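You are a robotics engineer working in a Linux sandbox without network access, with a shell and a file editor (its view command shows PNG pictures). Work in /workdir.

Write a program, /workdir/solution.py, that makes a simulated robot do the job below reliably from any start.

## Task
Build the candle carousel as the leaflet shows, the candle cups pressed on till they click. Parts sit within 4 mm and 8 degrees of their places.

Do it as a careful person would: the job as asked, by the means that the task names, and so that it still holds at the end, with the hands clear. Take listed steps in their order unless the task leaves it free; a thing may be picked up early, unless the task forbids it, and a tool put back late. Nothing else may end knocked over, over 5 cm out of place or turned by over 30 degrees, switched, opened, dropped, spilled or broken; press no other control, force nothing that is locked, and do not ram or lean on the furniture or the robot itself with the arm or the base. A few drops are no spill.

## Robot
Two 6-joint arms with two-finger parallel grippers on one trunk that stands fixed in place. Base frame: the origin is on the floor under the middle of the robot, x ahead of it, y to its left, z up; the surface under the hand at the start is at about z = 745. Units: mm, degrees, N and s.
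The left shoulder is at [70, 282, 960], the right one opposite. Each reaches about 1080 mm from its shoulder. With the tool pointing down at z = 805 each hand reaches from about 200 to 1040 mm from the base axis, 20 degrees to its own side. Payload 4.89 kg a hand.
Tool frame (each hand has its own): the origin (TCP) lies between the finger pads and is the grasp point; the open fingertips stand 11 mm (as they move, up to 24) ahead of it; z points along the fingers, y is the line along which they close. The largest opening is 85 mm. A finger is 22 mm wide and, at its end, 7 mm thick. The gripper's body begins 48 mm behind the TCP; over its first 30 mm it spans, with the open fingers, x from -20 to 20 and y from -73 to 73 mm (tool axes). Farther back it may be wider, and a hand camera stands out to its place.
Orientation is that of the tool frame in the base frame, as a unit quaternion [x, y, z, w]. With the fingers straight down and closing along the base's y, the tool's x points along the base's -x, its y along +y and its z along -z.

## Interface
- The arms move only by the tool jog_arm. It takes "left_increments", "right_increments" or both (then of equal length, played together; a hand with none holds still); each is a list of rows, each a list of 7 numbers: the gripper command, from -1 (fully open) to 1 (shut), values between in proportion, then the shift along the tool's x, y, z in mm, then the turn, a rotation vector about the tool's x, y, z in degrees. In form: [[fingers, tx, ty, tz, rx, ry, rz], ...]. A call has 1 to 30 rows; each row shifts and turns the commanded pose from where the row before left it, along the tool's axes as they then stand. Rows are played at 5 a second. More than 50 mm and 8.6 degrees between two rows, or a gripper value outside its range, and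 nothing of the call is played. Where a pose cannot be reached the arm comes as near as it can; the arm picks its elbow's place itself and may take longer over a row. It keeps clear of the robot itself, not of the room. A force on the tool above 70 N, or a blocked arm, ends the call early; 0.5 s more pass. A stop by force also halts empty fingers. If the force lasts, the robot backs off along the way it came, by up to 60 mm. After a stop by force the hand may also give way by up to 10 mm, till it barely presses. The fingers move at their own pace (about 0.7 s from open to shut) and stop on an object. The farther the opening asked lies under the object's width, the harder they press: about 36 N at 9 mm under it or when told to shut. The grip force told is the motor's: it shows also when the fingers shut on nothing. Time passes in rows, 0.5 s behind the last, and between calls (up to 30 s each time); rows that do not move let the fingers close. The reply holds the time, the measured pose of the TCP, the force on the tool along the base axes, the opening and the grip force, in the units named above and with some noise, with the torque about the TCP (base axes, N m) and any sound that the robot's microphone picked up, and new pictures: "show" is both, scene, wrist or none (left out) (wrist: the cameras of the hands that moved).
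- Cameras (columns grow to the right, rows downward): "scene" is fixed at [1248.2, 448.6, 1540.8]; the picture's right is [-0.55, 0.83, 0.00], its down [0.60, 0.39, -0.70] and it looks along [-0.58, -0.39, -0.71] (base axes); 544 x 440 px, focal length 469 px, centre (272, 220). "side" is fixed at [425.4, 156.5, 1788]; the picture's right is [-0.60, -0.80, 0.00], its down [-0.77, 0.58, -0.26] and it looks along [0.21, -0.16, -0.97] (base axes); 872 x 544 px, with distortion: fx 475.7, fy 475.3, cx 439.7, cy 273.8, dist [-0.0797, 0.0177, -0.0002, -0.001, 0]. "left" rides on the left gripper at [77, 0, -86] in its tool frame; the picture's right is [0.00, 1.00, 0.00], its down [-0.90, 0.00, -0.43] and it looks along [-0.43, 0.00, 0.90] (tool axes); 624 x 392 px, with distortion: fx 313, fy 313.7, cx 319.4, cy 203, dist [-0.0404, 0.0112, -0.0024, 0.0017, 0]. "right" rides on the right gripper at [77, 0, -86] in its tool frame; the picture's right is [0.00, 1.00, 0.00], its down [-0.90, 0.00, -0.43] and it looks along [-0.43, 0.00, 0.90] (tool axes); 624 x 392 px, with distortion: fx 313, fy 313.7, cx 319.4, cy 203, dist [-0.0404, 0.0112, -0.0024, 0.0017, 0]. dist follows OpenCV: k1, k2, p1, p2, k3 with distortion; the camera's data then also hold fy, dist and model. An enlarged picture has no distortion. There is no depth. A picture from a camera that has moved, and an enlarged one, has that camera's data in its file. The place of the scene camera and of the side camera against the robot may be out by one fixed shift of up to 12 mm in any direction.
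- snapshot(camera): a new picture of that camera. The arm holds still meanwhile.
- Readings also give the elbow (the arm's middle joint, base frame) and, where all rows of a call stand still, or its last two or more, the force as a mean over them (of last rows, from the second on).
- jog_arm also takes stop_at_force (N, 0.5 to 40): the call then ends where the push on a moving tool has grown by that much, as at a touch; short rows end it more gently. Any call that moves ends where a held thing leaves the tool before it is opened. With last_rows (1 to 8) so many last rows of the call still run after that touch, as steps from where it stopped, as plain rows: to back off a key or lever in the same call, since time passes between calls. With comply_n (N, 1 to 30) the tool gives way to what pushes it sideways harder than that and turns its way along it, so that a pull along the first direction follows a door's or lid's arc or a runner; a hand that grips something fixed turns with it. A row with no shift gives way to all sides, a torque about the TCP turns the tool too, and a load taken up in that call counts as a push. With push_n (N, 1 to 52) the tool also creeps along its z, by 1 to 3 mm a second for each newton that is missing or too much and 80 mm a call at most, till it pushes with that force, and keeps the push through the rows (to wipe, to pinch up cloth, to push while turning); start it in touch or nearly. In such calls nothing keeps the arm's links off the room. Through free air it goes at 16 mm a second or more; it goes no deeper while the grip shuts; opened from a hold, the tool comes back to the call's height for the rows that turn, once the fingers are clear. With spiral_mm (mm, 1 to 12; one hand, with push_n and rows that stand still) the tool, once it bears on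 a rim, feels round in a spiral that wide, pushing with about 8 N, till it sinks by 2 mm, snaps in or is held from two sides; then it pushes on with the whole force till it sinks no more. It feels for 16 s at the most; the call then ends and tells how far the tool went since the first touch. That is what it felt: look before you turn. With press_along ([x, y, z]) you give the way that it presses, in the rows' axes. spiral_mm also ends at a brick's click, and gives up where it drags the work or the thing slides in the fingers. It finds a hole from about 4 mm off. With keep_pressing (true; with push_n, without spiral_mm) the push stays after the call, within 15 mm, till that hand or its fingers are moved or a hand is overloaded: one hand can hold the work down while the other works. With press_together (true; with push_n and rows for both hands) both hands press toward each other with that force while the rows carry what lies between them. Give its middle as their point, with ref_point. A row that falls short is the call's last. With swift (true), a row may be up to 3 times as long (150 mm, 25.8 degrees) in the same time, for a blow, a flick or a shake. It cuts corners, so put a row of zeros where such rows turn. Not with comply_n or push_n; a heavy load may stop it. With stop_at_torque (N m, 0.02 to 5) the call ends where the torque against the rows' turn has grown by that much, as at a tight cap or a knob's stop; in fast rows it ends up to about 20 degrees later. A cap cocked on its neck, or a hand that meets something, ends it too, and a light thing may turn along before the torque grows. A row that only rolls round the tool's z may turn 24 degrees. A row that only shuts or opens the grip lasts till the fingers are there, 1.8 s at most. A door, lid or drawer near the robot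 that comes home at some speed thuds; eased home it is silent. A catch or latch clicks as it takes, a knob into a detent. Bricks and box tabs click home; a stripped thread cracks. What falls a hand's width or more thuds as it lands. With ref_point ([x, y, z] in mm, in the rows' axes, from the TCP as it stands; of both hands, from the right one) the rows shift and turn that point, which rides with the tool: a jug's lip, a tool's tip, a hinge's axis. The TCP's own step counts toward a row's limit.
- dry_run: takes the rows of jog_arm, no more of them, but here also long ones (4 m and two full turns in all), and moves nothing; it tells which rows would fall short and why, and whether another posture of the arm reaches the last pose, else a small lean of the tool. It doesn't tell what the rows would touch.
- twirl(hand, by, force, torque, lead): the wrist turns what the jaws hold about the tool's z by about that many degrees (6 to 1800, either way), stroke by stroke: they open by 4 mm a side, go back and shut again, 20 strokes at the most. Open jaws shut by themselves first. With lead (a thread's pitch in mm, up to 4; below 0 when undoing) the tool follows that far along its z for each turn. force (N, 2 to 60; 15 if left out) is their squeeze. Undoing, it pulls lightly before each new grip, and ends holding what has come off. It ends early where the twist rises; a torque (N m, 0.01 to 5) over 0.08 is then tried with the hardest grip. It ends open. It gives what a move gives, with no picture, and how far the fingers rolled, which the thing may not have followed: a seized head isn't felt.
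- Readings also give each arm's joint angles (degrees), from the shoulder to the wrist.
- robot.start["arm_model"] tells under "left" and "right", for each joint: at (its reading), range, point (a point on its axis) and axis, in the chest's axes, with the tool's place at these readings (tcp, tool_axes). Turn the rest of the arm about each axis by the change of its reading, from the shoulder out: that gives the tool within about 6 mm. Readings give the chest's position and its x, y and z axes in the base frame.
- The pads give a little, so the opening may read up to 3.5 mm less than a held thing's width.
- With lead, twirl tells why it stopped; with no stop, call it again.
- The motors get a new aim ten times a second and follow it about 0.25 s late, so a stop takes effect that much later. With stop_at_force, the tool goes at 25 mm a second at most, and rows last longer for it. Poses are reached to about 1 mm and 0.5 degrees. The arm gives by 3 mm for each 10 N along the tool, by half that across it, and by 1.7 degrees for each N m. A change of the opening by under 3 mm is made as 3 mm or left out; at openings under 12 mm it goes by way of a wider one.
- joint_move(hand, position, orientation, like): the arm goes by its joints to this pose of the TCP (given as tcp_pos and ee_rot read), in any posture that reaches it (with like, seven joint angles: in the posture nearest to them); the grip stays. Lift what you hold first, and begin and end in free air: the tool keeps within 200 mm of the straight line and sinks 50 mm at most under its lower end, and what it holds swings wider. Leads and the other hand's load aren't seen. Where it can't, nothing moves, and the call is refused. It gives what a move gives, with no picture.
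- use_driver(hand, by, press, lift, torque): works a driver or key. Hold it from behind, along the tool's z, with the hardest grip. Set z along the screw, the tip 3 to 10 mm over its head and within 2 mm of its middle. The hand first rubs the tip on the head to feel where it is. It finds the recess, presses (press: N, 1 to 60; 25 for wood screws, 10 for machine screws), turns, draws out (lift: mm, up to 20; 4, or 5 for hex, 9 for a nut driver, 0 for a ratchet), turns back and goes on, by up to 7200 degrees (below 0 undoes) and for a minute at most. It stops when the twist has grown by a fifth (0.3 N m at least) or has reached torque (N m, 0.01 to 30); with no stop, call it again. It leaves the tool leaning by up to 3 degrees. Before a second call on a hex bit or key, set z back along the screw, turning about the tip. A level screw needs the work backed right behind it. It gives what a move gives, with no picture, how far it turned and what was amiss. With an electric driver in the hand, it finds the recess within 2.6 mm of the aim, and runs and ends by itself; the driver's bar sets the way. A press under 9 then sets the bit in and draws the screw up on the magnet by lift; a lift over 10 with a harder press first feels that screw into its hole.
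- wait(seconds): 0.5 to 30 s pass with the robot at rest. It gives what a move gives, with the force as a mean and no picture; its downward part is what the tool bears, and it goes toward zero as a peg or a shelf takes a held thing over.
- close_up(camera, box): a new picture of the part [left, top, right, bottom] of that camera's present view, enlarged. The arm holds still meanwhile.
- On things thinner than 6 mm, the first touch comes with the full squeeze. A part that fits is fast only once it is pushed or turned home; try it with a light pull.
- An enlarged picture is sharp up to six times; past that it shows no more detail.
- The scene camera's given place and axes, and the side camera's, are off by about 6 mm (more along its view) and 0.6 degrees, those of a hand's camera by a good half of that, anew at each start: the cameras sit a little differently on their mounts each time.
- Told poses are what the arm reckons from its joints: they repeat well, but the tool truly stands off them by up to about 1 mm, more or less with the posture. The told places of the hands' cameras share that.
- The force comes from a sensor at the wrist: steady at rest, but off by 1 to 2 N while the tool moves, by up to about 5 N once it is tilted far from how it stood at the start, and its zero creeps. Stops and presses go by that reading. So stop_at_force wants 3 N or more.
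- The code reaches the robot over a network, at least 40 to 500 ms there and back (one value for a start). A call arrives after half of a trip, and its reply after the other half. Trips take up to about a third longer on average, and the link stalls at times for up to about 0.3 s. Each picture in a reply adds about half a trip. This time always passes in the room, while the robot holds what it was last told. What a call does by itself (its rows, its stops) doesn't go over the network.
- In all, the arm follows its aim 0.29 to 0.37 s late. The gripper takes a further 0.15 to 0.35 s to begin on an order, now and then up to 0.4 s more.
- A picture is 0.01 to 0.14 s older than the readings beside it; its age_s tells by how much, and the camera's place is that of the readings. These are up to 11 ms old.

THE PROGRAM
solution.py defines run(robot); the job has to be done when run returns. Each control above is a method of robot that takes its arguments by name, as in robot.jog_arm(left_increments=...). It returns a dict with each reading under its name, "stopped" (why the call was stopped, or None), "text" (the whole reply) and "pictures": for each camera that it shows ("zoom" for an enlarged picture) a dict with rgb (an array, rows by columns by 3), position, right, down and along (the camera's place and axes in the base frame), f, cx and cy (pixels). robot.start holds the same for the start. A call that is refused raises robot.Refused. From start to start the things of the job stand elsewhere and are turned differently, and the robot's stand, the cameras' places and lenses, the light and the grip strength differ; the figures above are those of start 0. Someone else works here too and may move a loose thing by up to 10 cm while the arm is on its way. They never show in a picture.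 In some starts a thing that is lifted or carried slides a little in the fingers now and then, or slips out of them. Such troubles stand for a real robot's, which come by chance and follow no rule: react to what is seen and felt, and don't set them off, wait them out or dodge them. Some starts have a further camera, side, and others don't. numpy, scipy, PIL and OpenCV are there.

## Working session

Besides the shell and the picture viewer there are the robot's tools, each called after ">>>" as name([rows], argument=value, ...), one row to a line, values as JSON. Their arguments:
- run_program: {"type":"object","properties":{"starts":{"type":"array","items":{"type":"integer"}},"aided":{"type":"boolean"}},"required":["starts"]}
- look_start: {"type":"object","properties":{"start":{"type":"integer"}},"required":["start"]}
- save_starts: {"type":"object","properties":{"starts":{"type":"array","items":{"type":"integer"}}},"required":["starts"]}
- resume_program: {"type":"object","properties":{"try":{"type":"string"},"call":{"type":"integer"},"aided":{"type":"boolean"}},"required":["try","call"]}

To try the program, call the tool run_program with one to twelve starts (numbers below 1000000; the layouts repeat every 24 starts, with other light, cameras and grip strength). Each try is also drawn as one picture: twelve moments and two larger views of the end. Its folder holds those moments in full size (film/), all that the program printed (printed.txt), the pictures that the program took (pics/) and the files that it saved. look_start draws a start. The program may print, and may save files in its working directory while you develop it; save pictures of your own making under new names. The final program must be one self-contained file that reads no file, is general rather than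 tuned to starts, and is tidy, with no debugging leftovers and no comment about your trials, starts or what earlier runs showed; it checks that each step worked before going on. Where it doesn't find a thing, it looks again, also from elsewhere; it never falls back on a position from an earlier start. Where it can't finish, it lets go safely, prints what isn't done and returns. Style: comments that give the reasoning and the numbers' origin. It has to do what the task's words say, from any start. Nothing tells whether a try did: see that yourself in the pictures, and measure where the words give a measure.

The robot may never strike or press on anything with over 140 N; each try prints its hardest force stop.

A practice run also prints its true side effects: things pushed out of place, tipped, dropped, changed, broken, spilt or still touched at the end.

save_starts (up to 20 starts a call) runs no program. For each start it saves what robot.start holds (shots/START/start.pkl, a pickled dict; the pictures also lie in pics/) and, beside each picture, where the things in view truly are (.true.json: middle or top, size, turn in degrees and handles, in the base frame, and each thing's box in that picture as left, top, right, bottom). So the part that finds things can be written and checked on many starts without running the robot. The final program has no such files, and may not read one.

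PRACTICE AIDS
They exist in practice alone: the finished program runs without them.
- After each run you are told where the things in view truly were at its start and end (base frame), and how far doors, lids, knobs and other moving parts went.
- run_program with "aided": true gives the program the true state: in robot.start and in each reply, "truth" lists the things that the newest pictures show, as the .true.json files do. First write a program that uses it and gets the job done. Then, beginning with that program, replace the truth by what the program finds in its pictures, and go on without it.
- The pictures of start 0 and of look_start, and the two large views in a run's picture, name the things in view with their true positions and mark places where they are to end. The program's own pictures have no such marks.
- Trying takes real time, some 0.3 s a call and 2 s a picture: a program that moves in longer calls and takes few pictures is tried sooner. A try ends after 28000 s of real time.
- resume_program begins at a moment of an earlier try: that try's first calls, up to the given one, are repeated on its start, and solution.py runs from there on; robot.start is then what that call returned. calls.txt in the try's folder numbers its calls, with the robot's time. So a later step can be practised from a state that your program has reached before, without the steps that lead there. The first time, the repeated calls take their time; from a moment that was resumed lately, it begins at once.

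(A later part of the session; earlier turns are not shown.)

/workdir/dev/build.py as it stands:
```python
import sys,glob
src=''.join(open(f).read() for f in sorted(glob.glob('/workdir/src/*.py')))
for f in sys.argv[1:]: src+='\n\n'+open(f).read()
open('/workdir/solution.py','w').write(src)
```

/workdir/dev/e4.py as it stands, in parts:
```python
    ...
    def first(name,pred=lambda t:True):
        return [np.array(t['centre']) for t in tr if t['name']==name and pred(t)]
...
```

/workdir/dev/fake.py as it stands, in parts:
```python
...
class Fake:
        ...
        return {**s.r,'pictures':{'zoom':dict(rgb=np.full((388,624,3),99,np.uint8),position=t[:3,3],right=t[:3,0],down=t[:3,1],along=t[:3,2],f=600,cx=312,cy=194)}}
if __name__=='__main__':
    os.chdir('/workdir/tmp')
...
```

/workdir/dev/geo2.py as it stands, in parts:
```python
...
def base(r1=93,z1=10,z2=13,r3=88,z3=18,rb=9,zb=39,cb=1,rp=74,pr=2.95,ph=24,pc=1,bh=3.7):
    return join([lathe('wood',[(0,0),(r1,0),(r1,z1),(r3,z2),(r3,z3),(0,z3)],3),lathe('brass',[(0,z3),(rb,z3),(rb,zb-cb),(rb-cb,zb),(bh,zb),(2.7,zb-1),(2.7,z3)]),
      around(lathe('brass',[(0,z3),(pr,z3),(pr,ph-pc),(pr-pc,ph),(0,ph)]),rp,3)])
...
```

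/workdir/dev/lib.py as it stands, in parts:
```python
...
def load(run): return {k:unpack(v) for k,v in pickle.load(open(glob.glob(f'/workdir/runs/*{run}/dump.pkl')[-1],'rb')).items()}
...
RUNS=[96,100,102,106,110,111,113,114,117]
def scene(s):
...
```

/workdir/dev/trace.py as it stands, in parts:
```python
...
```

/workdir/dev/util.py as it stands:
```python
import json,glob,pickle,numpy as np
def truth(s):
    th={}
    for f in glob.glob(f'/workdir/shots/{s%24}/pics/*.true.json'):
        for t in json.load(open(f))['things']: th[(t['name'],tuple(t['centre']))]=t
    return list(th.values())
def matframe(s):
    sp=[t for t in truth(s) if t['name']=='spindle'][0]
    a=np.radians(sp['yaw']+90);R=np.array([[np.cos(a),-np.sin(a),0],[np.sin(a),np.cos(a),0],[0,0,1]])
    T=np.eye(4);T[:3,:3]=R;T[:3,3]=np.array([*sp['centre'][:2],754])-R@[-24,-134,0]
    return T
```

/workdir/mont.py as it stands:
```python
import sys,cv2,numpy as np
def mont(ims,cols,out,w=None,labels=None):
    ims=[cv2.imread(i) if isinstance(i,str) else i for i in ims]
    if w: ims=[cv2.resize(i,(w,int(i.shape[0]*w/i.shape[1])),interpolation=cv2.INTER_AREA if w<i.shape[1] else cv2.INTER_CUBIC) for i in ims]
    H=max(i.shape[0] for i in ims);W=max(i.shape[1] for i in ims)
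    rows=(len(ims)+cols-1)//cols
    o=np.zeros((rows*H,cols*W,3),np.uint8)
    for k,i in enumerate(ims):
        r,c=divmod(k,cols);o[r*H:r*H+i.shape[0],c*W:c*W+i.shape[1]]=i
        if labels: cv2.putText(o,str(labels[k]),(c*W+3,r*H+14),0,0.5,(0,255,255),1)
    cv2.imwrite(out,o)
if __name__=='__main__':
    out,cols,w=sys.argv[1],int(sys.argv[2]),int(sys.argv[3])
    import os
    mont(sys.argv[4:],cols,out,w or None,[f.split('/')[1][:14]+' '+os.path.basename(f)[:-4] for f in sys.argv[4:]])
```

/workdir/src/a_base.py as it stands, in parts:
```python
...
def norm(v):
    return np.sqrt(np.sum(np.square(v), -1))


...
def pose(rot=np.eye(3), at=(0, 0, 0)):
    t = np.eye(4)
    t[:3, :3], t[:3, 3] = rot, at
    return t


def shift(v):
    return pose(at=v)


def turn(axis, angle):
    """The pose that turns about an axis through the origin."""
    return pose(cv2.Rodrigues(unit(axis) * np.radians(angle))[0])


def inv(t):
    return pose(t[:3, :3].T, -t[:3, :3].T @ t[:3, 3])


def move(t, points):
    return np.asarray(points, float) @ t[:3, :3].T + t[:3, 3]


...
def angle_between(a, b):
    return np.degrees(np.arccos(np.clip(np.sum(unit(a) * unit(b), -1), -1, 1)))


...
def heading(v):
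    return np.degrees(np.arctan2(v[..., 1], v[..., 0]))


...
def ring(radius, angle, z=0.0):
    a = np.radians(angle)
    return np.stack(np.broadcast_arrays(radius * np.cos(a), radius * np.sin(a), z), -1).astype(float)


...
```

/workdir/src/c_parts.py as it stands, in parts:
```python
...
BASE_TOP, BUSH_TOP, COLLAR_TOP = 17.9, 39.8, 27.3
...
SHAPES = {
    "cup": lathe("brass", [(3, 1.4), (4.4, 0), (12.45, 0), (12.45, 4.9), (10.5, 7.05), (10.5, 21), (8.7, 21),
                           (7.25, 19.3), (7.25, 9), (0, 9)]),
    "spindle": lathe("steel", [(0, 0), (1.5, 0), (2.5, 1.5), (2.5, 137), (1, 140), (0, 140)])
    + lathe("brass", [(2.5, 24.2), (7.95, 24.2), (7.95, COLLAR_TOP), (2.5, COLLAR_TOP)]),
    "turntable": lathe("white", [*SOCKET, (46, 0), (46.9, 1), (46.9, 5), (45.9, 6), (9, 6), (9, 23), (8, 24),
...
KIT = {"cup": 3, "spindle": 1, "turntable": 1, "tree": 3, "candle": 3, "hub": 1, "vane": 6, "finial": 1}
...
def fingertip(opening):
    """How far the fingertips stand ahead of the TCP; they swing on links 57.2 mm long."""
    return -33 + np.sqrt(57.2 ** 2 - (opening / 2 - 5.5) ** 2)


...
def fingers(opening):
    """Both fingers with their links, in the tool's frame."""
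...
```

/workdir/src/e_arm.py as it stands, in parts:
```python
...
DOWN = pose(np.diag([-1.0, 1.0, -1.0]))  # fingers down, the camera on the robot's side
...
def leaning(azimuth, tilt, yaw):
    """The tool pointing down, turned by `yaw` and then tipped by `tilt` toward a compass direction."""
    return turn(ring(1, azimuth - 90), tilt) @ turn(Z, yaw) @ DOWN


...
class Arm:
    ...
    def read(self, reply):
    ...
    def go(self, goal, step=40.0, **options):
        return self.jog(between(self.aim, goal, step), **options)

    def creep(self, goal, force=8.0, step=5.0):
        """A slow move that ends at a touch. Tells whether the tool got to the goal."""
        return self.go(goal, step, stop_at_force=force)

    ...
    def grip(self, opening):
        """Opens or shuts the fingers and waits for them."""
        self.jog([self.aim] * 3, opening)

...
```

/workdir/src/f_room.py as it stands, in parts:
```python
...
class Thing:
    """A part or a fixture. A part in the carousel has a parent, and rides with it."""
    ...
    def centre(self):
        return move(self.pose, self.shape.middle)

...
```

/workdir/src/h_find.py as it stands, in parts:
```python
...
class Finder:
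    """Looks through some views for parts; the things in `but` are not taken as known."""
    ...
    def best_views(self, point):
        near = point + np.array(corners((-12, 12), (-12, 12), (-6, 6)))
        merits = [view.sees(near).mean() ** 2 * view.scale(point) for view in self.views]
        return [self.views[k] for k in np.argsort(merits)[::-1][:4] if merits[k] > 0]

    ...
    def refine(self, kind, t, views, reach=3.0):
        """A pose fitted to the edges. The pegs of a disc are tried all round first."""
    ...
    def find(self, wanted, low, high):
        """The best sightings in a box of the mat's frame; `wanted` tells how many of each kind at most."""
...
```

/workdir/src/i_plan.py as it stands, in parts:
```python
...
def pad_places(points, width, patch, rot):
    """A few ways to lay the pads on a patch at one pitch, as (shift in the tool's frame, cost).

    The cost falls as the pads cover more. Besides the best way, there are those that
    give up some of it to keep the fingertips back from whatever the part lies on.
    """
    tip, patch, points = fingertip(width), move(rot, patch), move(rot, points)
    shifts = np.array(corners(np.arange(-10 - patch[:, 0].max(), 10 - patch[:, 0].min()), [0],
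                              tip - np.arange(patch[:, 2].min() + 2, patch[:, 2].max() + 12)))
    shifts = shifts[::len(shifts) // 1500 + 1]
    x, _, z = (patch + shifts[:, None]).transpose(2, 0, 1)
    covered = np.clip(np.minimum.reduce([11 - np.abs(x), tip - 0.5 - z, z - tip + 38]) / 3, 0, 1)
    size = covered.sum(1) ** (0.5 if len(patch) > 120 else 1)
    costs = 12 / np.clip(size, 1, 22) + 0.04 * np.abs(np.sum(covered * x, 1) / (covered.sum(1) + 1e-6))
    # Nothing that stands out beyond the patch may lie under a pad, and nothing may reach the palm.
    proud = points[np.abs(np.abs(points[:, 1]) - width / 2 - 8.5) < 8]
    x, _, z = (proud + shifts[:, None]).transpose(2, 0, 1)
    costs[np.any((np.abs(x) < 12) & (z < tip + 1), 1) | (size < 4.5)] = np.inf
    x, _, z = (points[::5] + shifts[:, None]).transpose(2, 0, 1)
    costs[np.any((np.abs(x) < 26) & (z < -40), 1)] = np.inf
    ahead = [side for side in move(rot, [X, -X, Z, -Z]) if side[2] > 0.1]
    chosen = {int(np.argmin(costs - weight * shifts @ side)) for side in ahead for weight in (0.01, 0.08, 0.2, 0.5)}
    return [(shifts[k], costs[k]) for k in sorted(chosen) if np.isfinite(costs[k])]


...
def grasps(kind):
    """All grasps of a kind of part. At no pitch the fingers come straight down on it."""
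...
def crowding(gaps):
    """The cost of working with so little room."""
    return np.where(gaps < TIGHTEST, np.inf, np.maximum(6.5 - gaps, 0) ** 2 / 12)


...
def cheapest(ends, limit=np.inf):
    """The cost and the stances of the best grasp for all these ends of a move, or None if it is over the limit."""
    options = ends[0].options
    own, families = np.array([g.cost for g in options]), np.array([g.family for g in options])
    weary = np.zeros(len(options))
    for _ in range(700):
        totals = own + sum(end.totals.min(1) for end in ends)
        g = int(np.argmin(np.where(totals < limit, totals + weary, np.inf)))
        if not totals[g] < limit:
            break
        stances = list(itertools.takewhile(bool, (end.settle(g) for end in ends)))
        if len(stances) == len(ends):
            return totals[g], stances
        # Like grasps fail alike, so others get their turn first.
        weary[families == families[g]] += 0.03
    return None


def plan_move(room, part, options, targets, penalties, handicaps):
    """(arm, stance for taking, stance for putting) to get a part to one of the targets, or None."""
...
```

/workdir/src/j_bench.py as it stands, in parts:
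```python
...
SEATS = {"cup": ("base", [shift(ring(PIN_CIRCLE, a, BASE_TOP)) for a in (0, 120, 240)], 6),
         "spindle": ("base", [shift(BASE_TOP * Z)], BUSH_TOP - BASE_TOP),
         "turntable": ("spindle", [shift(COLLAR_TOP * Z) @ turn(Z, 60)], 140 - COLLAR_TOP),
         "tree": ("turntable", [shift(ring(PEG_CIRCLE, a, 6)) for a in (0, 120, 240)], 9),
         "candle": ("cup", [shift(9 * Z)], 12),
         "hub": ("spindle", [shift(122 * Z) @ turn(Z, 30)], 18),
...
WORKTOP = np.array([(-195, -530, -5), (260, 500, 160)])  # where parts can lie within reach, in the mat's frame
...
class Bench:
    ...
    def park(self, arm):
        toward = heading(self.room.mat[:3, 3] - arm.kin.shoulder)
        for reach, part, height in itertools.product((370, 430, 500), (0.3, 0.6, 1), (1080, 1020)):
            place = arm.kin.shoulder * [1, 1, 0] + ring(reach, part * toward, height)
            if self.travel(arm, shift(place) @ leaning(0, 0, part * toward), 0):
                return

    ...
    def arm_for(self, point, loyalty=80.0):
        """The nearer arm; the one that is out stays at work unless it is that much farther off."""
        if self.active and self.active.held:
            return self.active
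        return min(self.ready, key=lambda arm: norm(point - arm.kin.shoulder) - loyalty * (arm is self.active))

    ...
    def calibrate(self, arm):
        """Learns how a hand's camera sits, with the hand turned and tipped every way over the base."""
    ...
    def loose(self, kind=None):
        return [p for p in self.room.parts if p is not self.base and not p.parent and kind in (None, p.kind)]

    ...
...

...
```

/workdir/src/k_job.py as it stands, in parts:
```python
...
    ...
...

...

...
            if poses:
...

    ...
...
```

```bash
    def review(self, views, low, high, doubted=None):
        """Brings the loose parts up to date with the views, and looks for missing ones in a box of the mat's frame.

        A part is struck off if its colour has gone; the doubted one is unless its edges are confirmed too.
        """
        loose = self.loose()
        finder = Finder(self.room, views, loose)
        for part in loose:
            best = finder.best_views(part.centre)
            clear = [view for view in best if view.sees(part.outline(), finder.known).mean() > 0.8]
            if len(clear) >= 2 or part is doubted:
                seen = finder.refine(part.kind, part.pose, best)
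                if seen:
                    part.pose = seen.pose
                elif part is doubted or finder.judge(part.kind, part.pose, clear).colour < 0.15:
                    self.room.parts.remove(part)
        if self.missing():
            found = Finder(self.room, views).find(self.missing(), low, high)
            self.room.parts += [Thing(seen.kind, SHAPES[seen.kind], seen.pose) for seen in found]
        for part in self.loose():
            self.adopt(part)

    def scan(self, point, radius, doubted=None):
        """Looks over the worktop round a point."""
        local = move(inv(self.room.mat), point)
        low, high = np.clip([local - radius * (X + Y), local + radius * (X + Y)], *WORKTOP)
        points = move(self.room.mat, corners(*np.linspace(low, high, 3).T[:2], (0, np.clip(local[2], 20, 150))))
        views = self.views_of(self.arm_for(point), points, 3)
        self.review(views, [*low[:2], WORKTOP[0, 2]], [*high[:2], WORKTOP[1, 2]], doubted)

    def search(self, kind):
        """Looks for a missing part all over the worktop, and then closely wherever its colour shows."""
        views = self.sweep(40)
        self.review(views, *WORKTOP)
        for seed in list(itertools.islice(Finder(self.room, views).seeds(TELLING_PAINT[kind], *WORKTOP), 5)):
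            if kind in self.missing():
                self.scan(seed, 45)

    # The carousel

    def free_seats(self, kind):
        on, seats, _ = SEATS[kind]
        return [(parent, seat) for parent in self.room.parts for seat in range(len(seats))
                if parent.kind == on and (parent.parent or parent is self.base)
                and not any((p.kind, p.parent, p.seat) == (kind, parent, seat) for p in self.room.parts)]

    def mount(self, part, parent, seat):
        """Enters a part as being in its seat. Only a disc keeps the turn that it was seen to have."""
        part.parent, part.seat = parent, seat
        if part.kind not in PEG_PERIOD:
            self.room.set_pose(part, seat_pose(part.kind, parent, seat))

    @staticmethod
    def sits(kind, t, seat):
        """Whether a part at this pose is home, well within the 4 mm and 8 degrees asked for."""
        miss = inv(seat) @ t
        askew = np.degrees(norm(rotvec(miss))) if kind == "vane" else angle_between(miss[:3, 2], Z)
        return abs(miss[2, 3]) < 2.2 and norm(miss[:2, 3]) < 3.5 and askew < 6.5

    def adopt(self, part):
        """A loose part that is seen in a free seat belongs to the carousel."""
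        for parent, seat in self.free_seats(part.kind):
            if self.sits(part.kind, part.pose, seat_pose(part.kind, parent, seat)):
                self.mount(part, parent, seat)

    def follow(self, thing, views, reach=3.0):
        """Measures anew where a piece of the carousel is: the base slides, the spindle leans and the discs spin."""
        fixed = [p for p in self.room.parts if p.parent is thing and "spindle" not in (p.kind, thing.kind)]
        shape = join([thing.shape] + [p.shape.placed(inv(thing.pose) @ p.pose) for p in fixed])
        blockers = self.room.blockers(thing, *fixed)
        guess, prior = thing.pose, belief((3, 3, 0.02), (0.01, 0.01, 3))
        if thing.parent:
            guess, prior = seat_pose(thing.kind, thing.parent, thing.seat), belief((2, 2, 0.4), (1, 1, 3))
            guess = guess @ turn(Z, heading((inv(guess) @ thing.pose)[:3, 0]))
        t = fit(shape, guess, views, prior, reach, blockers, np.zeros(3), thing.pose)
        if thing.kind in PEG_PERIOD or reach > 3:
            half = 180 if fixed else PEG_PERIOD.get(thing.kind, 120) // 2
            spin = max(range(-half, half, 3), key=lambda a: support(shape, t @ turn(Z, a), views[:2], blockers, 1.2) - abs(a) / 5000)
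            t = fit(shape, guess @ turn(Z, spin), views, prior, 2, blockers, np.zeros(3), t @ turn(Z, spin))
        if support(shape, t, views, blockers) < 0.45:
            return False
        self.room.set_pose(thing, t)
        return True

    def find_base(self, views):
        """Finds the base by its colour after it has been moved, by up to 100 mm or a little more."""
        steps = np.arange(-126, 127, 6)
        poses = np.array([shift(move(self.room.mat, [x, y, 0]) - self.room.mat[:3, 3]) for x in steps for y in steps]) @ self.base.pose
        finder = Finder(self.room, views, [p for p in self.room.parts if p is self.base or p.parent])
        before = self.base.pose
        self.room.set_pose(self.base, poses[finder.colour(BASE, poses, views)[0].argmax()])
        if not self.follow(self.base, views, 8):
            self.room.set_pose(self.base, before)

    def verify(self, part):
        """Looks closely at a part that ought to be in its seat. If it is not, it counts as loose or as missing."""
        parent, arm = part.parent, self.arm_for(part.centre)
        points = part.outline(12) if parent is self.base else np.vstack([part.outline(), parent.outline()])
        views = self.views_of(arm, points, 2, [part, parent])
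        for last in (False, True):
            self.follow(parent, views)
            if part.kind in ("spindle", *PEG_PERIOD):
                self.follow(part, views)
            seen = Finder(self.room, views, [part]).refine(part.kind, part.pose, views, 2)
            if seen.edges > 0.4 and self.sits(part.kind, seen.pose, seat_pose(part.kind, parent, part.seat)):
                return True
            if not last:
                views += self.views_of(arm, part.outline(15), 3, [part])
        self.room.parts = [p for p in self.room.parts if not p.rides_on(part)]
        part.parent = part.seat = None
        self.scan(part.centre, 60, part)
        return part.parent is not None

    def inspect(self):
        """Goes over the whole carousel, from the base up. Tells whether all its parts are still in their seats."""
        built = [p for p in self.room.parts if p.parent]
        points = np.vstack([p.outline() for p in [self.base, *built]])
        views = self.views_of(self.arm_for(self.base.centre), points, 4, [self.base, *built])
        if not self.follow(self.base, views):
            self.find_base(views)
        sound = True
        for part in sorted(built, key=lambda p: list(SEATS).index(p.kind)):
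            if part.kind == "cup" or part not in self.room.parts:  # A cup that has clicked stays on.
                continue
            if part.kind in ("spindle", *PEG_PERIOD):
                self.follow(part, views)
            seen = Finder(self.room, views, [part]).refine(part.kind, part.pose, views, 2)
            if seen.edges < 0.4 or not self.sits(part.kind, seen.pose, seat_pose(part.kind, part.parent, part.seat)):
                sound &= self.verify(part)
        return sound
E
cat > src/k_job.py <<'E'


# ---------------------------------------------------------------------------------------------
# Building.
# ---------------------------------------------------------------------------------------------

GIVE = 0.3  # mm that the arm gives along the tool for each newton

# How a part may be put down for a new grasp, the best way first. A vane that is upside down or on its
# side can't be laid down right side up, as a finger would be under it; it is stood on its end.
LAY_BY_RESTS = {"cup": [np.eye(4), RESTS["cup"][3]], "spindle": RESTS["spindle"][1:], "vane": [RESTS["vane"][0], ON_END]}


class Job(Bench):
    def __init__(self, robot):
        super().__init__(robot)
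        self.regrasp = False  # whether the part in the hand is to be put down again

    def lacking(self):
        """The kinds that are not yet all in the carousel, in the leaflet's order, with how many are not."""
        built = [p.kind for p in self.room.parts if p.parent]
        return {kind: KIT[kind] - built.count(kind) for kind in SEATS if built.count(kind) < KIT[kind]}

    def seat_targets(self, kind):
        """The free seats, their poses and their costs. Far seats go first, as fewer grasps reach them."""
        seats = self.free_seats(kind)
        poses = [seat_pose(kind, *seat) for seat in seats]
        ranges = np.array([min(norm(t[:3, 3] - arm.kin.shoulder) for arm in self.ready) for t in poses])
        return seats, poses, (ranges.max() - ranges) / 60

    def lay_by_targets(self, part):
        """Sets of poses, with costs, to put a part down in; the last one has it lie the way it did."""
        for rest in LAY_BY_RESTS.get(part.kind, [np.eye(4)]) + [pose(part.pose[:3, :3])]:
            poses, penalties = lay_bys(self.room, part, rest, self.base)
            if poses:
                yield poses, penalties

    def fetch(self, kind):
        """Takes up one more part of a kind, with a grasp that can seat it if there is one."""
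        if not self.loose(kind):
            self.search(kind)
        if not self.loose(kind):
            raise Setback(f"no {kind} can be found")
        # First what lies on the carousel, and then what the arm that is out can take.
        part = min(self.loose(kind), key=lambda p: (p.tries, norm(p.centre - self.base.centre) > 100,
                                                    self.arm_for(p.centre) is not self.active, -p.centre[2]))
        part.tries += 1
        arm, was = self.arm_for(part.centre), part.centre
        local = move(inv(self.room.mat), was)
        views = self.views_of(arm, part.outline(22), 3, [part])
        self.review(views, local - 60, local + 60, part)
        near = [p for p in self.loose(kind) if p is part or norm(p.centre - was) < 30]
        if not near:
            raise Setback(f"a {kind} is no longer where it was", was)
        part = min(near, key=lambda p: norm(p.centre - was))
        handicaps = {other: 1.5 * (other is not arm) for other in self.ready}
        # A cup is pressed on hard, and under that load a leaning arm would give way sideways.
        options = [g for g in grasps(kind) if kind != "cup" or g.pitch < 20]
        plan = plan_move(self.room, part, options, *self.seat_targets(kind)[1:], handicaps)
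        self.regrasp = not plan
        for poses, penalties in self.lay_by_targets(part):
            plan = plan or plan_move(self.room, part, grasps(kind), poses, penalties, handicaps)
        if not plan:
            raise Setback(f"a {kind} lies where no grasp gets at it")
        self.pick(plan[0], part, plan[1])

    def enter(self, arm, tool, way, height, opening=None):
        """Goes to free air along `way` from a tool pose, and from there in to that height over it."""
        self.use(arm)
        if not self.travel(arm, shift(way) @ tool, opening):
            raise Setback(f"the {arm.name} arm finds no way")
        arm.way_out = arm.aim
        if norm(way) > height and not arm.creep(shift(height * unit(way)) @ tool):
            raise Setback("something is in the hand's way", tool[:3, 3])

    def pick(self, arm, part, stance):
        grasp, blockers = stance.grasp, self.room.blockers(part)
        part.pose = stance.tool @ grasp.hold
        self.enter(arm, stance.tool, stance.retreat, 35, grasp.opening)
        # A last look: the part may have been moved, and from here the arm's own errors cancel.
        view = arm.look(part.outline(8))
        t = fit(part.shape, part.pose, [view], belief(0.6, 1), 2, blockers)
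        if len(visible_edges(part.shape, t, view, blockers)[0]) > 30 and support(part.shape, t, [view], blockers) < 0.35:
            raise Setback(f"a {part.kind} is no longer where it was", part.centre)
        tool = t @ inv(grasp.hold)
        arm.creep(tool, 6, 4)
        short = (inv(arm.at) @ tool)[:3, 3]
        if norm(short) > 2.5:
            raise Setback("something is in the fingers' way", part.centre)
        arm.grip(0)
        if not -3.7 < arm.opening - grasp.width < 2:
            arm.grip(grasp.opening)
            raise Setback(f"the fingers have not shut squarely on a {part.kind}", part.centre)
        self.room.parts.remove(part)
        part.tries = 0
        arm.held, arm.grasp = (part, shift(short * [1, 0, 1]) @ grasp.hold), grasp  # The fingers have centred it.
        arm.way_out = shift(stance.lift) @ tool
        arm.withdraw()
        self.check_hold(arm)

    def check_hold(self, arm, also=np.zeros((0, 3))):
        """Measures how the part lies in the fingers. Gives the picture, which shows the points in `also` too."""
        part, hold = arm.held
        view = arm.look(np.vstack([move(arm.at @ hold, 1.1 * part.shape.corners), also]))
        view.blockers, shape, tool = view.blockers[:1], part.shape, view.tool
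        pads = np.array([0, 0, fingertip(arm.opening) - 7])
        guess, pivot = tool @ hold, move(inv(hold), pads)
        # Between the pads a part can slide in their plane and turn about the line of closing, and little else.
        firm, slid = belief((0.7, 0.5, 0.7), (1, 1.5, 1), tool), belief((5, 0.5, 5), (1.5, 15, 1.5), tool)
        poses = [fit(shape, guess, [view], firm, 2, pivot=pivot), fit(shape, guess, [view], slid, 5, pivot=pivot)]
        scores = [support(shape, t, [view], slack=0.35) for t in poses]
        if max(scores) < 0.6:
            starts = [tool @ shift([x, 0, z]) @ turn_about(pads, Y, a) @ hold
                      for x, z, a in corners(range(-9, 10, 3), range(-6, 16, 3), range(-30, 31, 10))]
            start = max(starts, key=lambda t: support(shape, t, [view], slack=1.5))
            poses.append(fit(shape, guess, [view], slid, 3, pivot=pivot, start=start))
            scores.append(support(shape, poses[-1], [view], slack=0.35))
        scores[0] += 0.06
        if max(scores) < 0.35:
            self.regrasp = True
            raise Setback(f"the {part.kind} in the fingers cannot be made out")
        t = poses[int(np.argmax(scores))]
        arm.held = (part, inv(tool) @ t)
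        view.blockers.append((shape, t))
        return view

    def stance_for(self, arm, targets, penalties=0.0):
        """The best way to have the part in the hand at one of the targets, or None."""
        part, hold = arm.held
        grasp = Grasp(hold, arm.grasp.width, arm.grasp.opening)
        result = cheapest([Stances(self.room, arm, part, [grasp], targets, penalties)])
        return result and result[1][0]

    def let_go(self, arm, stance):
        """Opens the fingers, once the arm no longer presses, and takes the hand away."""
        if arm.force[2] > 3:
            arm.go(shift(GIVE * (arm.force[2] - 1.5) * Z) @ arm.aim)
        (part, hold), arm.held = arm.held, None
        part.pose, part.tries = arm.at @ hold, 0
        self.room.parts.append(part)
        arm.grip(stance.grasp.opening)
        arm.way_out = shift(stance.retreat) @ arm.aim

    def put_down(self, arm):
        """Puts the part in the hand down on a free spot of the mat."""
        part = arm.held[0]
        stance = next(filter(None, (self.stance_for(arm, *targets) for targets in self.lay_by_targets(part))), None)
        if not stance:
            raise Impasse(f"there is no place to put a {part.kind} down")
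        self.enter(arm, stance.tool, stance.lift, 25)
        if part.tries < 3:
            part.tries += 1
            self.check_hold(arm)
        tool = stance.tool @ stance.grasp.hold @ inv(arm.held[1])
        if arm.creep(shift(5 * Z) @ tool, 5):
            arm.creep(shift(-8 * Z) @ tool, 4, 1.5)
        self.let_go(arm, stance)
        arm.withdraw()

    def insert(self, arm):
        """Seats the part in the hand."""
        part = arm.held[0]
        part.tries += 1
        seats, poses, penalties = self.seat_targets(part.kind)
        stance = part.tries <= 4 and self.stance_for(arm, poses, penalties)
        if not stance:
            self.regrasp, part.tries = True, 0
            return
        parent, seat = seats[stance.target]
        depth = SEATS[part.kind][2]
        mouth = move(poses[stance.target], np.array(corners((-18, 18), (-18, 18), (depth - 12, depth + 4))))
        toward = heading(parent.centre - arm.kin.shoulder)
        turns = [stance.tool] + [leaning(toward, tilt, toward) for tilt in (0, 25)]
        views = self.views_of(arm, np.vstack([parent.outline(5), mouth]), 2, [parent], turns)
        if not self.follow(parent, views):
            raise Setback(f"the {parent.kind} is not as it was", parent.centre)
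        stance = self.stance_for(arm, [seat_pose(part.kind, parent, seat)])
        if not stance:
            return
        home = inv(parent.pose) @ stance.tool @ stance.grasp.hold
        self.enter(arm, stance.tool, stance.lift, depth + 14)
        self.follow(parent, views + [self.check_hold(arm, mouth)])
        home = parent.pose @ home
        change = offset(home @ inv(arm.held[1]), stance.tool)
        if norm(change[:3]) > 5 or np.degrees(norm(change[3:])) > 5:
            return  # The part has slid, so the way in has to be planned anew.
        if not self.push_home(arm, home, depth):
            return
        self.let_go(arm, stance)
        self.mount(part, parent, seat)
        arm.withdraw()
        if part.kind != "cup" and not self.verify(part):
            raise Setback(f"a {part.kind} has not stayed in its seat", part.centre)

    def push_home(self, arm, home, depth):
        """Slides the part in the hand to its pose `home` from `depth` mm above. Tells whether it got there."""
        def tool_at(height):
            return home @ shift(height * Z) @ inv(arm.held[1])

        def height():
            return (inv(home) @ arm.at @ arm.held[1])[2, 3]

        # The chamfers take up about 2 mm. A repeated try aims a little to one side, another one each time.
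        tries = arm.held[0].tries
        home = shift(ring(1.2 * (tries > 2), self.random.uniform(0, 360))) @ home
        if not arm.go(tool_at(depth + 10), stop_at_force=6) or not arm.creep(tool_at(depth + 2), 6, 3):
            return False
        if depth > 40 and not arm.creep(tool_at(depth - 10), 6, 2) or depth > 40 and not arm.creep(tool_at(10), 8):
            pass
        for force in (5, 8, 12):
            arm.creep(tool_at(-5), force, 2)
            if height() < 1.5:
                return True
            if arm.held[0].kind == "cup" and height() < depth - 0.7:
                break
        else:
            return False
        # A cup's catch holds it 3 to 5 mm high. Aiming below the seat loads the arm like a spring, up to about 60 N.
        for under in (3, 6, 9, 12, 14):
            arm.go(tool_at(-under), 2)
            clicked = "snap" in arm.text or "click" in arm.text
            if clicked or arm.stopped or arm.force[2] > 55:
                break
        arm.go(tool_at(0), 3)
        if not clicked:
            self.check_hold(arm)
        return clicked or height() < 1.5

    def recover(self, setback):
        """Takes stock after a setback: first of the carousel, if that may have suffered, then of the loose parts."""
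        if self.active:
            self.active.withdraw()
        if setback.near is not None:
            if norm((setback.near - self.base.centre)[:2]) < 170:
                self.inspect()
            self.scan(setback.near, 130)

    def build(self):
        """Each round does what comes next for the carousel as it is seen to be, so mishaps are made good."""
        self.get_bearings()
        setback, idle, fewest = None, 0, sum(KIT.values())
        while idle < 24:  # rounds since the carousel last grew; a part takes two, or four with a new grasp
            try:
                idle, lacking, last, setback = idle + 1, self.lacking(), setback, None
                if sum(lacking.values()) < fewest:
                    idle, fewest = 0, sum(lacking.values())
                if last:
                    self.recover(last)
                elif self.active.held and (self.regrasp or self.active.held[0].kind != next(iter(lacking))):
                    self.put_down(self.active)
                elif self.active.held:
                    self.insert(self.active)
                elif lacking:
                    self.fetch(next(iter(lacking)))
                elif self.inspect():
                    return
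            except Setback as trouble:
                setback = trouble
                print(f"Setback: {trouble}.")
        raise Impasse("the tries for the next part are used up")

    def finish(self):
        """Puts down what is still held and takes the hands clear."""
        arm = self.active
        for _ in range(4):
            try:
                if arm and arm.held:
                    self.put_down(arm)
                if arm:
                    self.park(arm)
                return
            except (Setback, Impasse):
                if arm.held and arm.way_out is None:  # Failing a free spot, straight down onto whatever is there.
                    top, arm.held = arm.aim, None
                    arm.creep(shift((self.room.mat[2, 3] - top[2, 3]) * Z) @ top, 4)
                    arm.grip(arm.grasp.opening)
                    arm.way_out = top


def run(robot):
    job = None
    try:
        job = Job(robot)
        job.build()
        print("The carousel is built.")
    except (Impasse, Setback, robot.Refused) as reason:
        left = ", ".join(f"{n} x {kind}" for kind, n in (job.lacking() if job else KIT).items())
        print(f"Not done, as {reason}. Not in the carousel: {left}.")
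    if job:
        job.finish()
E
python3 - <<'E'
f='/workdir/src/k_job.py';s=open(f).read()
a='''        if depth > 40 and not arm.creep(tool_at(depth - 10), 6, 2) or depth > 40 and not arm.creep(tool_at(10), 8):
            pass
'''
b='''        if depth > 40 and arm.creep(tool_at(depth - 10), 6, 2):
            arm.creep(tool_at(10))  # Once threaded, a long way is gone faster.
'''
assert a in s;open(f,'w').write(s.replace(a,b))
E
cat > dev/trace.py <<'E'
# ---- development tracing (not part of the final program)
import pickle, time, traceback
np.set_printoptions(precision=1,suppress=True,linewidth=200)
LOG=open('log.txt','w');T0=time.time();CLOCK=[0];DEPTH=[0];NV=[0]
def log(*a): print('%5.0f %4.0f'%(CLOCK[0],time.process_time()),' '*DEPTH[0],*a,file=LOG,flush=True)
def P(t): return f"{t[:3,3]}{np.degrees(rotvec(t))}"
def D(a,b): return offset(a,b)*[1,1,1,57.3,57.3,57.3]
def N(p): return f"{p.kind}{p.centre.round().astype(int)}t{angle_between(p.pose[:3,2],Z):.0f}"
def packv(v): return dict(jpg=cv2.imencode('.jpg',v.rgb,[cv2.IMWRITE_JPEG_QUALITY,95])[1],camera=v.camera,told=v.told,f=v.f,centre=v.centre,tool=v.tool,tint=v.tint,opening=getattr(v,'opening',0),held=getattr(v,'held',None))
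def state(job):
    r=job.room;ix={id(p):k for k,p in enumerate(r.parts)}
    return dict(mat=r.mat,leaflet=r.leaflet.corners,clutter=r.clutter,parts=[(p.kind,p.pose,ix.get(id(p.parent)),p.seat) for p in r.parts],
        arms=[dict(name=a.name,at=a.at,aim=a.aim,mount=a.mount,bias=a.bias,tint=a.tint,opening=a.opening,asked=a.asked,ready=a in job.ready,active=a is job.active,way_out=a.way_out,
        held=a.held and (a.held[0].kind,a.held[1],a.grasp.width,a.grasp.opening,a.held[0].pose)) for a in job.arms],regrasp=job.regrasp)
def dump(tag,job,views=(),**k):
    NV[0]+=1;pickle.dump(dict(tag=tag,state=state(job),views=[packv(v) for v in views],**k),open('d%03d_%s.pkl'%(NV[0],tag),'wb'));return 'd%03d'%NV[0]
def patch(cls,name):
    def deco(f):
        old=getattr(cls,name)
        def new(*a,**k): return f(old,*a,**k)
        setattr(cls,name,new)
    return deco
def nest(cls,name,desc=lambda *a,**k:''):
    @patch(cls,name)
    def _(old,*a,**k):
        log('>',name,desc(*a,**k));DEPTH[0]+=1
        try: return old(*a,**k)
        except (Setback,Impasse) as e:
            if not getattr(e,'told',0): e.told=1;log('!!',type(e).__name__,e)
            raise
        finally: DEPTH[0]-=1
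NCALL=[0]
@patch(Arm,'read')
def _(old,a,reply):
    old(a,reply);CLOCK[0]=reply.get('clock',0)
    extra=[l[:110] for l in a.text.split('\n') if not l.startswith(('left_','right_','chest','clock','left joints','right joints','stops so','hardest')) and l.strip() and 'as was asked' not in l]
    if extra and CLOCK[0]>0: log('   TEXT',' / '.join(extra))
@patch(Arm,'look')
def _(old,a,points=None):
    v=old(a,points);v.opening=a.opening;v.held=a.held and (a.held[0].kind,a.held[1]);return v
@patch(Arm,'creep')
def _(old,a,goal,force=8.,step=5.):
    r=old(a,goal,force,step)
    if not r or step<5: log('creep',force,r,'off',D(a.at,goal),'F',a.force,'w',a.opening)
    return r
@patch(Arm,'go')
def _(old,a,goal,step=40.,**k):
    r=old(a,goal,step,**k)
    if step<5 and not k: log('go',r,'off',D(a.at,goal)[:3],'F',a.force,'w',a.opening)
    return r
@patch(Bench,'travel')
def _(old,j,arm,goal,opening=None):
    r=old(j,arm,goal,opening)
    if not r: log('no route',arm.name,P(arm.aim),'->',P(goal),dump('route',j,goal=goal,opening=opening))
    return r
@patch(Bench,'views_of')
def _(old,j,arm,points,count,*a,**k):
    r=old(j,arm,points,count,*a,**k)
    if len(r)<count: log('views',len(r),'of',count)
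    return r
@patch(Bench,'calibrate')
def _(old,j,arm):
    old(j,arm);log('calibrated',arm.name,arm in j.ready,P(arm.mount),'bias',arm.bias,'base',P(j.base.pose))
@patch(Bench,'review')
def _(old,j,views,low,high,doubted=None):
    before={p:(N(p),p.pose) for p in j.loose()};d=dump('review',j,views,low=low,high=high,doubted=doubted and j.room.parts.index(doubted));old(j,views,low,high,doubted)
    log('review',d,len(views),'gone',[v[0] for p,v in before.items() if p not in j.room.parts],'new',[N(p) for p in j.room.parts if p not in before and not p.parent and p is not j.base],
        'moved',[(N(p),D(p.pose,v[1]).round().tolist()) for p,v in before.items() if p in j.room.parts and np.max(np.abs(D(p.pose,v[1]))/[1,1,1,2,2,2])>2.5],'missing',j.missing())
@patch(Bench,'follow')
def _(old,j,thing,views,reach=3.):
    t=thing.pose;r=old(j,thing,views,reach)
    log('follow',thing.kind,r,D(thing.pose,t),'yaw %.0f'%heading((inv(j.base.pose)@thing.pose)[:3,0]),'' if r else dump('follow',j,views,thing=j.room.parts.index(thing)));return r
_sits=Bench.sits
def sits_(kind,t,seat):
    r=_sits(kind,t,seat)
    if norm(t[:3,3]-seat[:3,3])<15: log('sits',kind,r,P(inv(seat)@t))
    return r
Bench.sits=staticmethod(sits_)
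@patch(Job,'check_hold')
def _(old,j,arm,*a):
    h=arm.held[1];v=old(j,arm,*a);w=View.__new__(View);w.__dict__={**v.__dict__,'blockers':v.blockers[:1]};p=arm.held[0]
    log('hold',D(arm.held[1],h),'sup %.2f'%support(p.shape,v.tool@arm.held[1],[w],slack=.35),'w',arm.opening,dump('hold',j,[v],was=h));return v
_plan=plan_move
def plan_move(room,part,options,targets,penalties,handicaps):
    t=time.process_time();r=_plan(room,part,options,targets,penalties,handicaps)
    if r:
        g=r[1].grasp;log('plan',N(part),r[0].name,'pitch %.0f'%g.pitch,'tip',move(inv(g.hold),[0,0,fingertip(g.width)]),'w',g.width,g.opening,'tilts %.0f %.0f'%tuple(angle_between(s.tool[:3,2],-Z) for s in r[1:]),'target',r[2].target,'of',len(targets),'%.1fs'%(time.process_time()-t))
    else: log('NO PLAN',N(part),len(targets),'%.1fs'%(time.process_time()-t))
    return r
_rsu=right_side_up
def right_side_up(t,views,blockers):
    r=_rsu(t,views,blockers)
    if np.dot(r[:3,2],t[:3,2])<0: log('flip',t[:3,3],'to tilt %.0f'%angle_between(r[:3,2],Z))
    return r
nest(Job,'fetch',lambda j,k:k+' '+dump('fetch',j)+' call %d'%NCALL[0]);nest(Job,'insert',lambda j,a:a.name+' '+dump('insert',j)+' call %d'%NCALL[0]);nest(Job,'put_down',lambda j,a:dump('put',j)+' call %d'%NCALL[0])
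nest(Job,'recover',lambda j,s:str(s));nest(Bench,'inspect');nest(Bench,'search',lambda j,k:k);nest(Bench,'scan',lambda j,p,r,d=None:f'{p} {r}');nest(Bench,'get_bearings');nest(Bench,'find_base');nest(Job,'finish')
@patch(Bench,'verify')
def _(old,j,part):
    r=old(j,part);log('verified' if r else 'NOT VERIFIED',N(part));return r
class Counting:
    def __init__(s,r): s.r=r;s.start=r.start;s.Refused=r.Refused
    def __getattr__(s,k):
        f=getattr(s.r,k)
        def g(*a,**kw): NCALL[0]+=1;return f(*a,**kw)
        return g
_run=run
def run(robot):
    try: _run(Counting(robot))
    except Exception: log(traceback.format_exc());print(traceback.format_exc()[-600:])
    log('END real %.0f'%(time.time()-T0))
E
python3 dev/build.py dev/trace.py && cd dev && cat > t12.py <<'E'
from lib import *
for s in RUNS[:5]:
    room,vs,D=scene(s);whole=join([MAT]+[shape.placed(t) for shape,t in FIXTURES]);t0=time.time()
    g=shift((room.mat[2,3]-D['mat'][2,3])*Z)@D['mat']
    t=fit(whole,g,vs,belief((5,5,.02),(.01,.01,1)),8,[(BASE,D['base'])]);print(s,offset(g,room.mat)*[1,1,1,57,57,57],offset(t,room.mat)*[1,1,1,57,57,57],support(whole,t,vs),time.time()-t0)
E
python3 t12.py
```

```text
96 [-0.96 -2.05  0.   -0.01  0.03 -0.44] [-0.76 -0.74 -0.01 -0.01  0.03  0.02] 0.6302438495077346 1.1099963188171387
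100 [-5.14 -0.81  0.    0.02  0.   -0.61] [-0.37 -0.14 -0.02  0.03  0.01 -0.04] 0.6902916057538193 0.9184277057647705
102 [ 2.66 -4.98  0.   -0.01  0.04 -0.05] [-0.35  0.08 -0.   -0.01  0.03 -0.09] 0.5919921858750254 0.9580175876617432
106 [ 8.37  0.7   0.   -0.   -0.01  0.26] [ 0.67  0.05 -0.    0.01 -0.01 -0.14] 0.6409471869129928 0.9333069324493408
110 [-4.39 -3.64  0.   -0.01  0.    0.59] [-0.93  0.07 -0.   -0.01  0.01  0.12] 0.5825926279253997 0.9466366767883301
```

```bash
cd /workdir/dev && cat > t13.py <<'E'
from lib import *
from fake import Fake
import json
def N(p): return f"{p.kind}{p.centre.round().astype(int)}t{angle_between(p.pose[:3,2],Z):.0f}"
def mkjob(s,room):
    j=Job.__new__(Job);r=Fake(s%24);j.arms=[Arm(r,h) for h in ('left','right')];room.arms=j.arms;j.room=room;j.base=room.parts[0];room.clutter=68
    j.ready=[a for a in j.arms if norm(j.base.centre-a.kin.shoulder)<1060];j.active=None
    for a in j.arms:
        t=heading(room.mat[:3,3]-a.kin.shoulder)*.3;a.at=a.aim=shift(a.kin.shoulder*[1,1,0]+ring(370,t,1080))@leaning(0,0,t)
    return j
def dry(j,verbose=1):
    room=j.room
    for kind in SEATS:
      while kind in j.lacking():
        if not j.loose(kind): print('none',kind);break
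        part=min(j.loose(kind),key=lambda p:(p.tries,-p.centre[2]));part.tries+=1;t0=time.time();arm=j.arm_for(part.centre)
        H={o:1.5*(o is not arm) for o in j.ready};opts=[g for g in grasps(kind) if kind!='cup' or g.pitch<20]
        seats,poses,pen=j.seat_targets(kind);plan=plan_move(room,part,opts,poses,pen,H);how='direct'
        if not plan:
            for k,(poses,pen) in enumerate(j.lay_by_targets(part)):
                plan=plan_move(room,part,grasps(kind),poses,pen,H);how='stage%d'%k
                if plan: break
        if not plan or part.tries>4:
            print('  NO PLAN',N(part),'%.1fs'%(time.time()-t0))
            if part.tries>1: j.mount(part,*seats[0])
            continue
        g=plan[1].grasp
        if verbose or how!='direct' or time.time()-t0>4: print('  ',how,N(part),plan[0].name,'pitch %.0f'%g.pitch,'tip',move(inv(g.hold),[0,0,fingertip(g.width)]).round(1),'w',g.width,g.opening,'tilts %.0f %.0f'%tuple(angle_between(s.tool[:3,2],-Z) for s in plan[1:]),'tgt',plan[2].target,'shafts',[int(norm(x)) for s in plan[1:] for x in (s.lift,s.retreat)],'%.1fs'%(time.time()-t0))
        part.pose=plan[2].tool@g.hold
        if how=='direct': j.mount(part,*seats[plan[2].target])
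if __name__=='__main__':
  for s in map(int,sys.argv[2:]):
    room,vs,D=scene(s);f=f'/workdir/tmp/parts{s}.pkl'
    if not os.path.exists(f):
        F=Finder(room,vs);t=room.mat@shift([-25,-135,0]);sp=F.refine('spindle',t,F.best_views(t[:3,3]+40*Z));room.parts.append(Thing('spindle',SHAPES['spindle'],sp.pose))
        found=Finder(room,vs).find({k:n for k,n in KIT.items() if k!='spindle'},*WORKTOP);room.parts.pop();pickle.dump([(x.kind,x.pose) for x in found+[sp]],open(f,'wb'))
    room.parts+=[Thing(k,SHAPES[k],t) for k,t in pickle.load(open(f,'rb'))];print('==',s,len(room.parts)-1)
    dry(mkjob(s,room),int(sys.argv[1]))
E
export OMP_NUM_THREADS=1 OPENBLAS_NUM_THREADS=1; time python3 t13.py 1 96
```

```text
== 96 19
   direct cup[692 227 766]t4 left pitch 15 tip [1.8 0.  8.6] w 21 34 tilts 18 15 tgt 0 shafts [70, 70, 60, 50] 3.4s
   direct cup[896 273 764]t2 left pitch 0 tip [-0.   0.  11.5] w 21 34 tilts 2 0 tgt 0 shafts [70, 60, 60, 40] 3.2s
   stage0 cup[613 345 757]t92 left pitch 75 tip [-4.3  0.  17.3] w 21 34 tilts 17 75 tgt 0 shafts [80, 80, 80, 80] 0.9s
   direct cup[ 670 -150  765]t0 right pitch 0 tip [-0.   0.  11.5] w 21 34 tilts 0 0 tgt 0 shafts [70, 60, 60, 40] 3.0s
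   direct spindle[ 766 -144  824]t2 right pitch 0 tip [ -0.   0. 113.] w 5 18 tilts 2 0 tgt 0 shafts [70, 40, 60, 40] 0.3s
   direct turntable[713 367 766]t1 left pitch 30 tip [-8.8  0.  17.7] w 18 31 tilts 30 30 tgt 0 shafts [70, 59, 130, 40] 7.0s
   direct tree[ 811 -132  778]t1 right pitch 0 tip [-0.  0.  9.] w 21.8 35 tilts 1 0 tgt 0 shafts [70, 60, 80, 70] 0.8s
   direct tree[ 796 -387  778]t2 right pitch 0 tip [-0.  0.  9.] w 21.8 35 tilts 2 0 tgt 1 shafts [70, 60, 80, 70] 0.5s
   direct tree[ 885 -389  778]t1 right pitch 0 tip [-0.  0.  9.] w 21.8 35 tilts 1 0 tgt 0 shafts [70, 60, 60, 60] 0.6s
   direct candle[682  40 786]t1 left pitch 15 tip [ 3.1  0.  24.1] w 13.8 27 tilts 16 15 tgt 2 shafts [70, 50, 50, 40] 3.3s
   direct candle[673 167 786]t1 left pitch 15 tip [-3.3  0.  22. ] w 13.8 27 tilts 15 15 tgt 0 shafts [70, 50, 50, 50] 13.9s
   direct candle[899 333 785]t0 left pitch 15 tip [-3.3  0.  22. ] w 13.8 27 tilts 15 15 tgt 0 shafts [70, 50, 50, 50] 5.9s
   direct hub[ 648 -320  770]t0 right pitch 0 tip [-0.  0. 14.] w 19.8 33 tilts 0 0 tgt 0 shafts [70, 59, 30, 20] 12.2s
   direct vane[ 864 -231  770]t3 right pitch 0 tip [-0.   0.   5.5] w 11.1 24 tilts 3 0 tgt 5 shafts [70, 60, 30, 20] 2.0s
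   direct vane[817 202 764]t13 left pitch 15 tip [1.9 0.  9.6] w 11.1 24 tilts 22 15 tgt 0 shafts [70, 70, 30, 30] 0.6s
   direct vane[902 159 761]t28 left pitch 0 tip [-0.   0.  10.5] w 11.1 24 tilts 28 0 tgt 0 shafts [70, 80, 30, 19] 0.9s
   direct vane[825 337 761]t29 left pitch 15 tip [ 2.1 -0.   9.7] w 11.1 24 tilts 28 15 tgt 2 shafts [70, 80, 30, 19] 0.4s
   stage0 vane[ 880 -300  760]t28 right pitch 45 tip [ 7.9  0.  15.3] w 11.1 24 tilts 44 51 tgt 1 shafts [70, 109, 70, 80] 0.4s
  NO PLAN vane[ 961 -178  751]t28 0.3s
   direct vane[ 670 -150  764]t27 right pitch 0 tip [ 0.   0.  10.5] w 11.1 24 tilts 27 0 tgt 0 shafts [70, 80, 30, 20] 0.4s
  NO PLAN vane[ 961 -178  751]t28 0.3s
   direct finial[ 885 -166  770]t4 right pitch 0 tip [-0.   0.   4.7] w 18 31 tilts 4 0 tgt 0 shafts [70, 70, 20, 30] 2.4s
real	1m29.560s
user	1m29.382s
sys	0m0.618s
```

```bash
cd /workdir && cat > dev/ed.py <<'E'
def sub(f,a,b):
    f='/workdir/src/'+f;s=open(f).read();assert s.count(a)==1,(f,a,s.count(a));open(f,'w').write(s.replace(a,b))
E
python3 - <<'E'
import sys;sys.path.insert(0,'dev')
from ed import sub
f='i_plan.py'
sub(f,"np.maximum(6.5 - gaps, 0) ** 2 / 12","np.maximum(5.5 - gaps, 0) ** 2 / 10")
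sub(f,"costs = 12 / np.clip(size, 1, 22)","costs = 24 / np.clip(size, 1, 22)")
sub(f,"(0.01, 0.08, 0.2, 0.5)","(0.01, 0.12, 0.25, 0.45, 1)")
sub(f,'''        # Like grasps fail alike, so others get their turn first.
        weary[families == families[g]] += 0.03
''','''        # A grasp that holds up is tested to the end. Like grasps fail alike, so other families get a turn first.
        weary[families == families[g]] += 0.03
        weary[g] = max(weary[g] - 0.15, -0.5)
''')
E
cat > dev/x5.py <<'E'
def _build(j):
    for a in j.arms: j.park(a)
    for a in j.arms:
        j.calibrate(a);j.room.clutter=150
        spot=move(j.base.pose,[-50,0,BASE_TOP])
        for op,tilt,roll in ((0,0,0),(20,0,0),(35,0,0),(20,20,0),(20,-20,0),(20,0,25)):
            r=turn(Z,90)@DOWN@turn(Y,tilt)@turn(X,roll) if tilt else DOWN@turn(X,roll)
            a.grip(op);low=move(r,fingers(round(a.opening)).corners)[:,2].min()
            tool=shift(spot-low*Z-r[:3,2]*[1,1,0]*24)@r
            a.go(shift([0,0,1000-a.aim[2,3]])@a.aim);a.go(shift([0,0,1000-tool[2,3]])@tool);a.go(shift(8*Z)@tool);a.creep(shift(-6*Z)@tool,3,1)
            log('TOUCH',a.name,op,tilt,roll,'lowest model point over base top',move(a.at,fingers(round(a.opening)).corners)[:,2].min()-spot[2],a.force)
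            a.go(shift(20*Z)@a.aim)
        a.go(shift([0,0,1000-a.aim[2,3]])@a.aim)
Job.build=_build
E
python3 dev/build.py dev/trace.py dev/x5.py && cd dev && python3 - <<'E'
from lib import *
for s in RUNS:
    room,vs,D=scene(s)
    f=f'/workdir/tmp/parts{s}.pkl'
    if os.path.exists(f):
        for k,t in pickle.load(open(f,'rb')):
            if k=='vane': print(Rotation.from_matrix(t[:3,:3]).as_euler('ZYX',degrees=True),t[:3,3])
    break
E
```

```text
[-59.53   7.94 -26.46] [ 861.51 -276.59  757.13]
[159.26   8.42 -27.78] [853.64 329.58 757.94]
[ 87.9    8.3  -26.82] [904.92 129.41 758.2 ]
[-2.05  2.26 -1.56] [ 834.7  -230.09  763.6 ]
[-25.46  -3.13  12.21] [792.44 215.63 755.08]
[-90.     6.19 -27.57] [ 957.47 -148.65  746.81]
```

>>> run_program(starts=[22])

```text
start 22: the program ran to its end; ended at 222 s after 103 calls; force stops 0; side effects: none; picture: runs/014_start22/film.png
truly, at the start (base frame, mm): chime candle middle [767.0, 158.0, 782.0], turned 140.0 degrees; chime candle middle [686.0, -83.0, 782.0], turned -107.0 degrees; chime candle middle [879.0, 256.0, 782.0], turned -154.0 degrees; spindle middle [766.0, -144.0, 824.0], turned -90.0 degrees; turntable middle [748.0, 377.0, 766.0], turned 54.0 degrees; fir tree middle [670.0, -126.0, 778.0], turned -151.0 degrees; fir tree middle [670.0, -261.0, 778.0], turned -104.0 degrees; fir tree middle [913.0, -257.0, 778.0], turned -105.0 degrees; fan hub middle [768.0, -334.0, 770.0], turned 22.0 degrees; fan vane middle [665.0, 31.0, 760.0], turned 71.0 degrees; fan vane middle [669.0, 110.0, 760.0], turned -3.0 degrees; fan vane middle [886.0, 357.0, 760.0], turned -176.0 degrees; fan vane middle [871.0, -232.0, 760.0], turned -86.0 degrees; fan vane middle [657.0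, -346.0, 760.0], turned 101.0 degrees; fan vane middle [907.0, -377.0, 760.0], turned -57.0 degrees; finial middle [792.0, -428.0, 770.0], turned -120.0 degrees
truly, at the end (base frame, mm): chime candle middle [767.0, 158.0, 782.0], turned 140.0 degrees; chime candle middle [686.0, -83.0, 782.0], turned -107.0 degrees; chime candle middle [879.0, 256.0, 782.0], turned -154.0 degrees; spindle middle [765.0, -148.0, 824.0], turned -90.0 degrees; turntable middle [748.0, 377.0, 766.0], turned 53.0 degrees; fir tree middle [670.0, -126.0, 778.0], turned -151.0 degrees; fir tree middle [670.0, -261.0, 778.0], turned -104.0 degrees; fir tree middle [913.0, -257.0, 778.0], turned -105.0 degrees; fan hub middle [768.0, -334.0, 770.0], turned 22.0 degrees; fan vane middle [665.0, 31.0, 760.0], turned 71.0 degrees; fan vane middle [669.0, 110.0, 760.0], turned -3.0 degrees; fan vane middle [886.0, 357.0, 760.0], turned -176.0 degrees; fan vane middle [871.0, -232.0, 760.0], turned -86.0 degrees; fan vane middle [657.0, -346.0, 760.0], turned 101.0 degrees; fan vane middle [907.0, -377.0, 760.0], turned -57.0 degrees; finial middle [792.0, -428.0, 770.0], turned -120.0 degrees
The carousel is built.
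```

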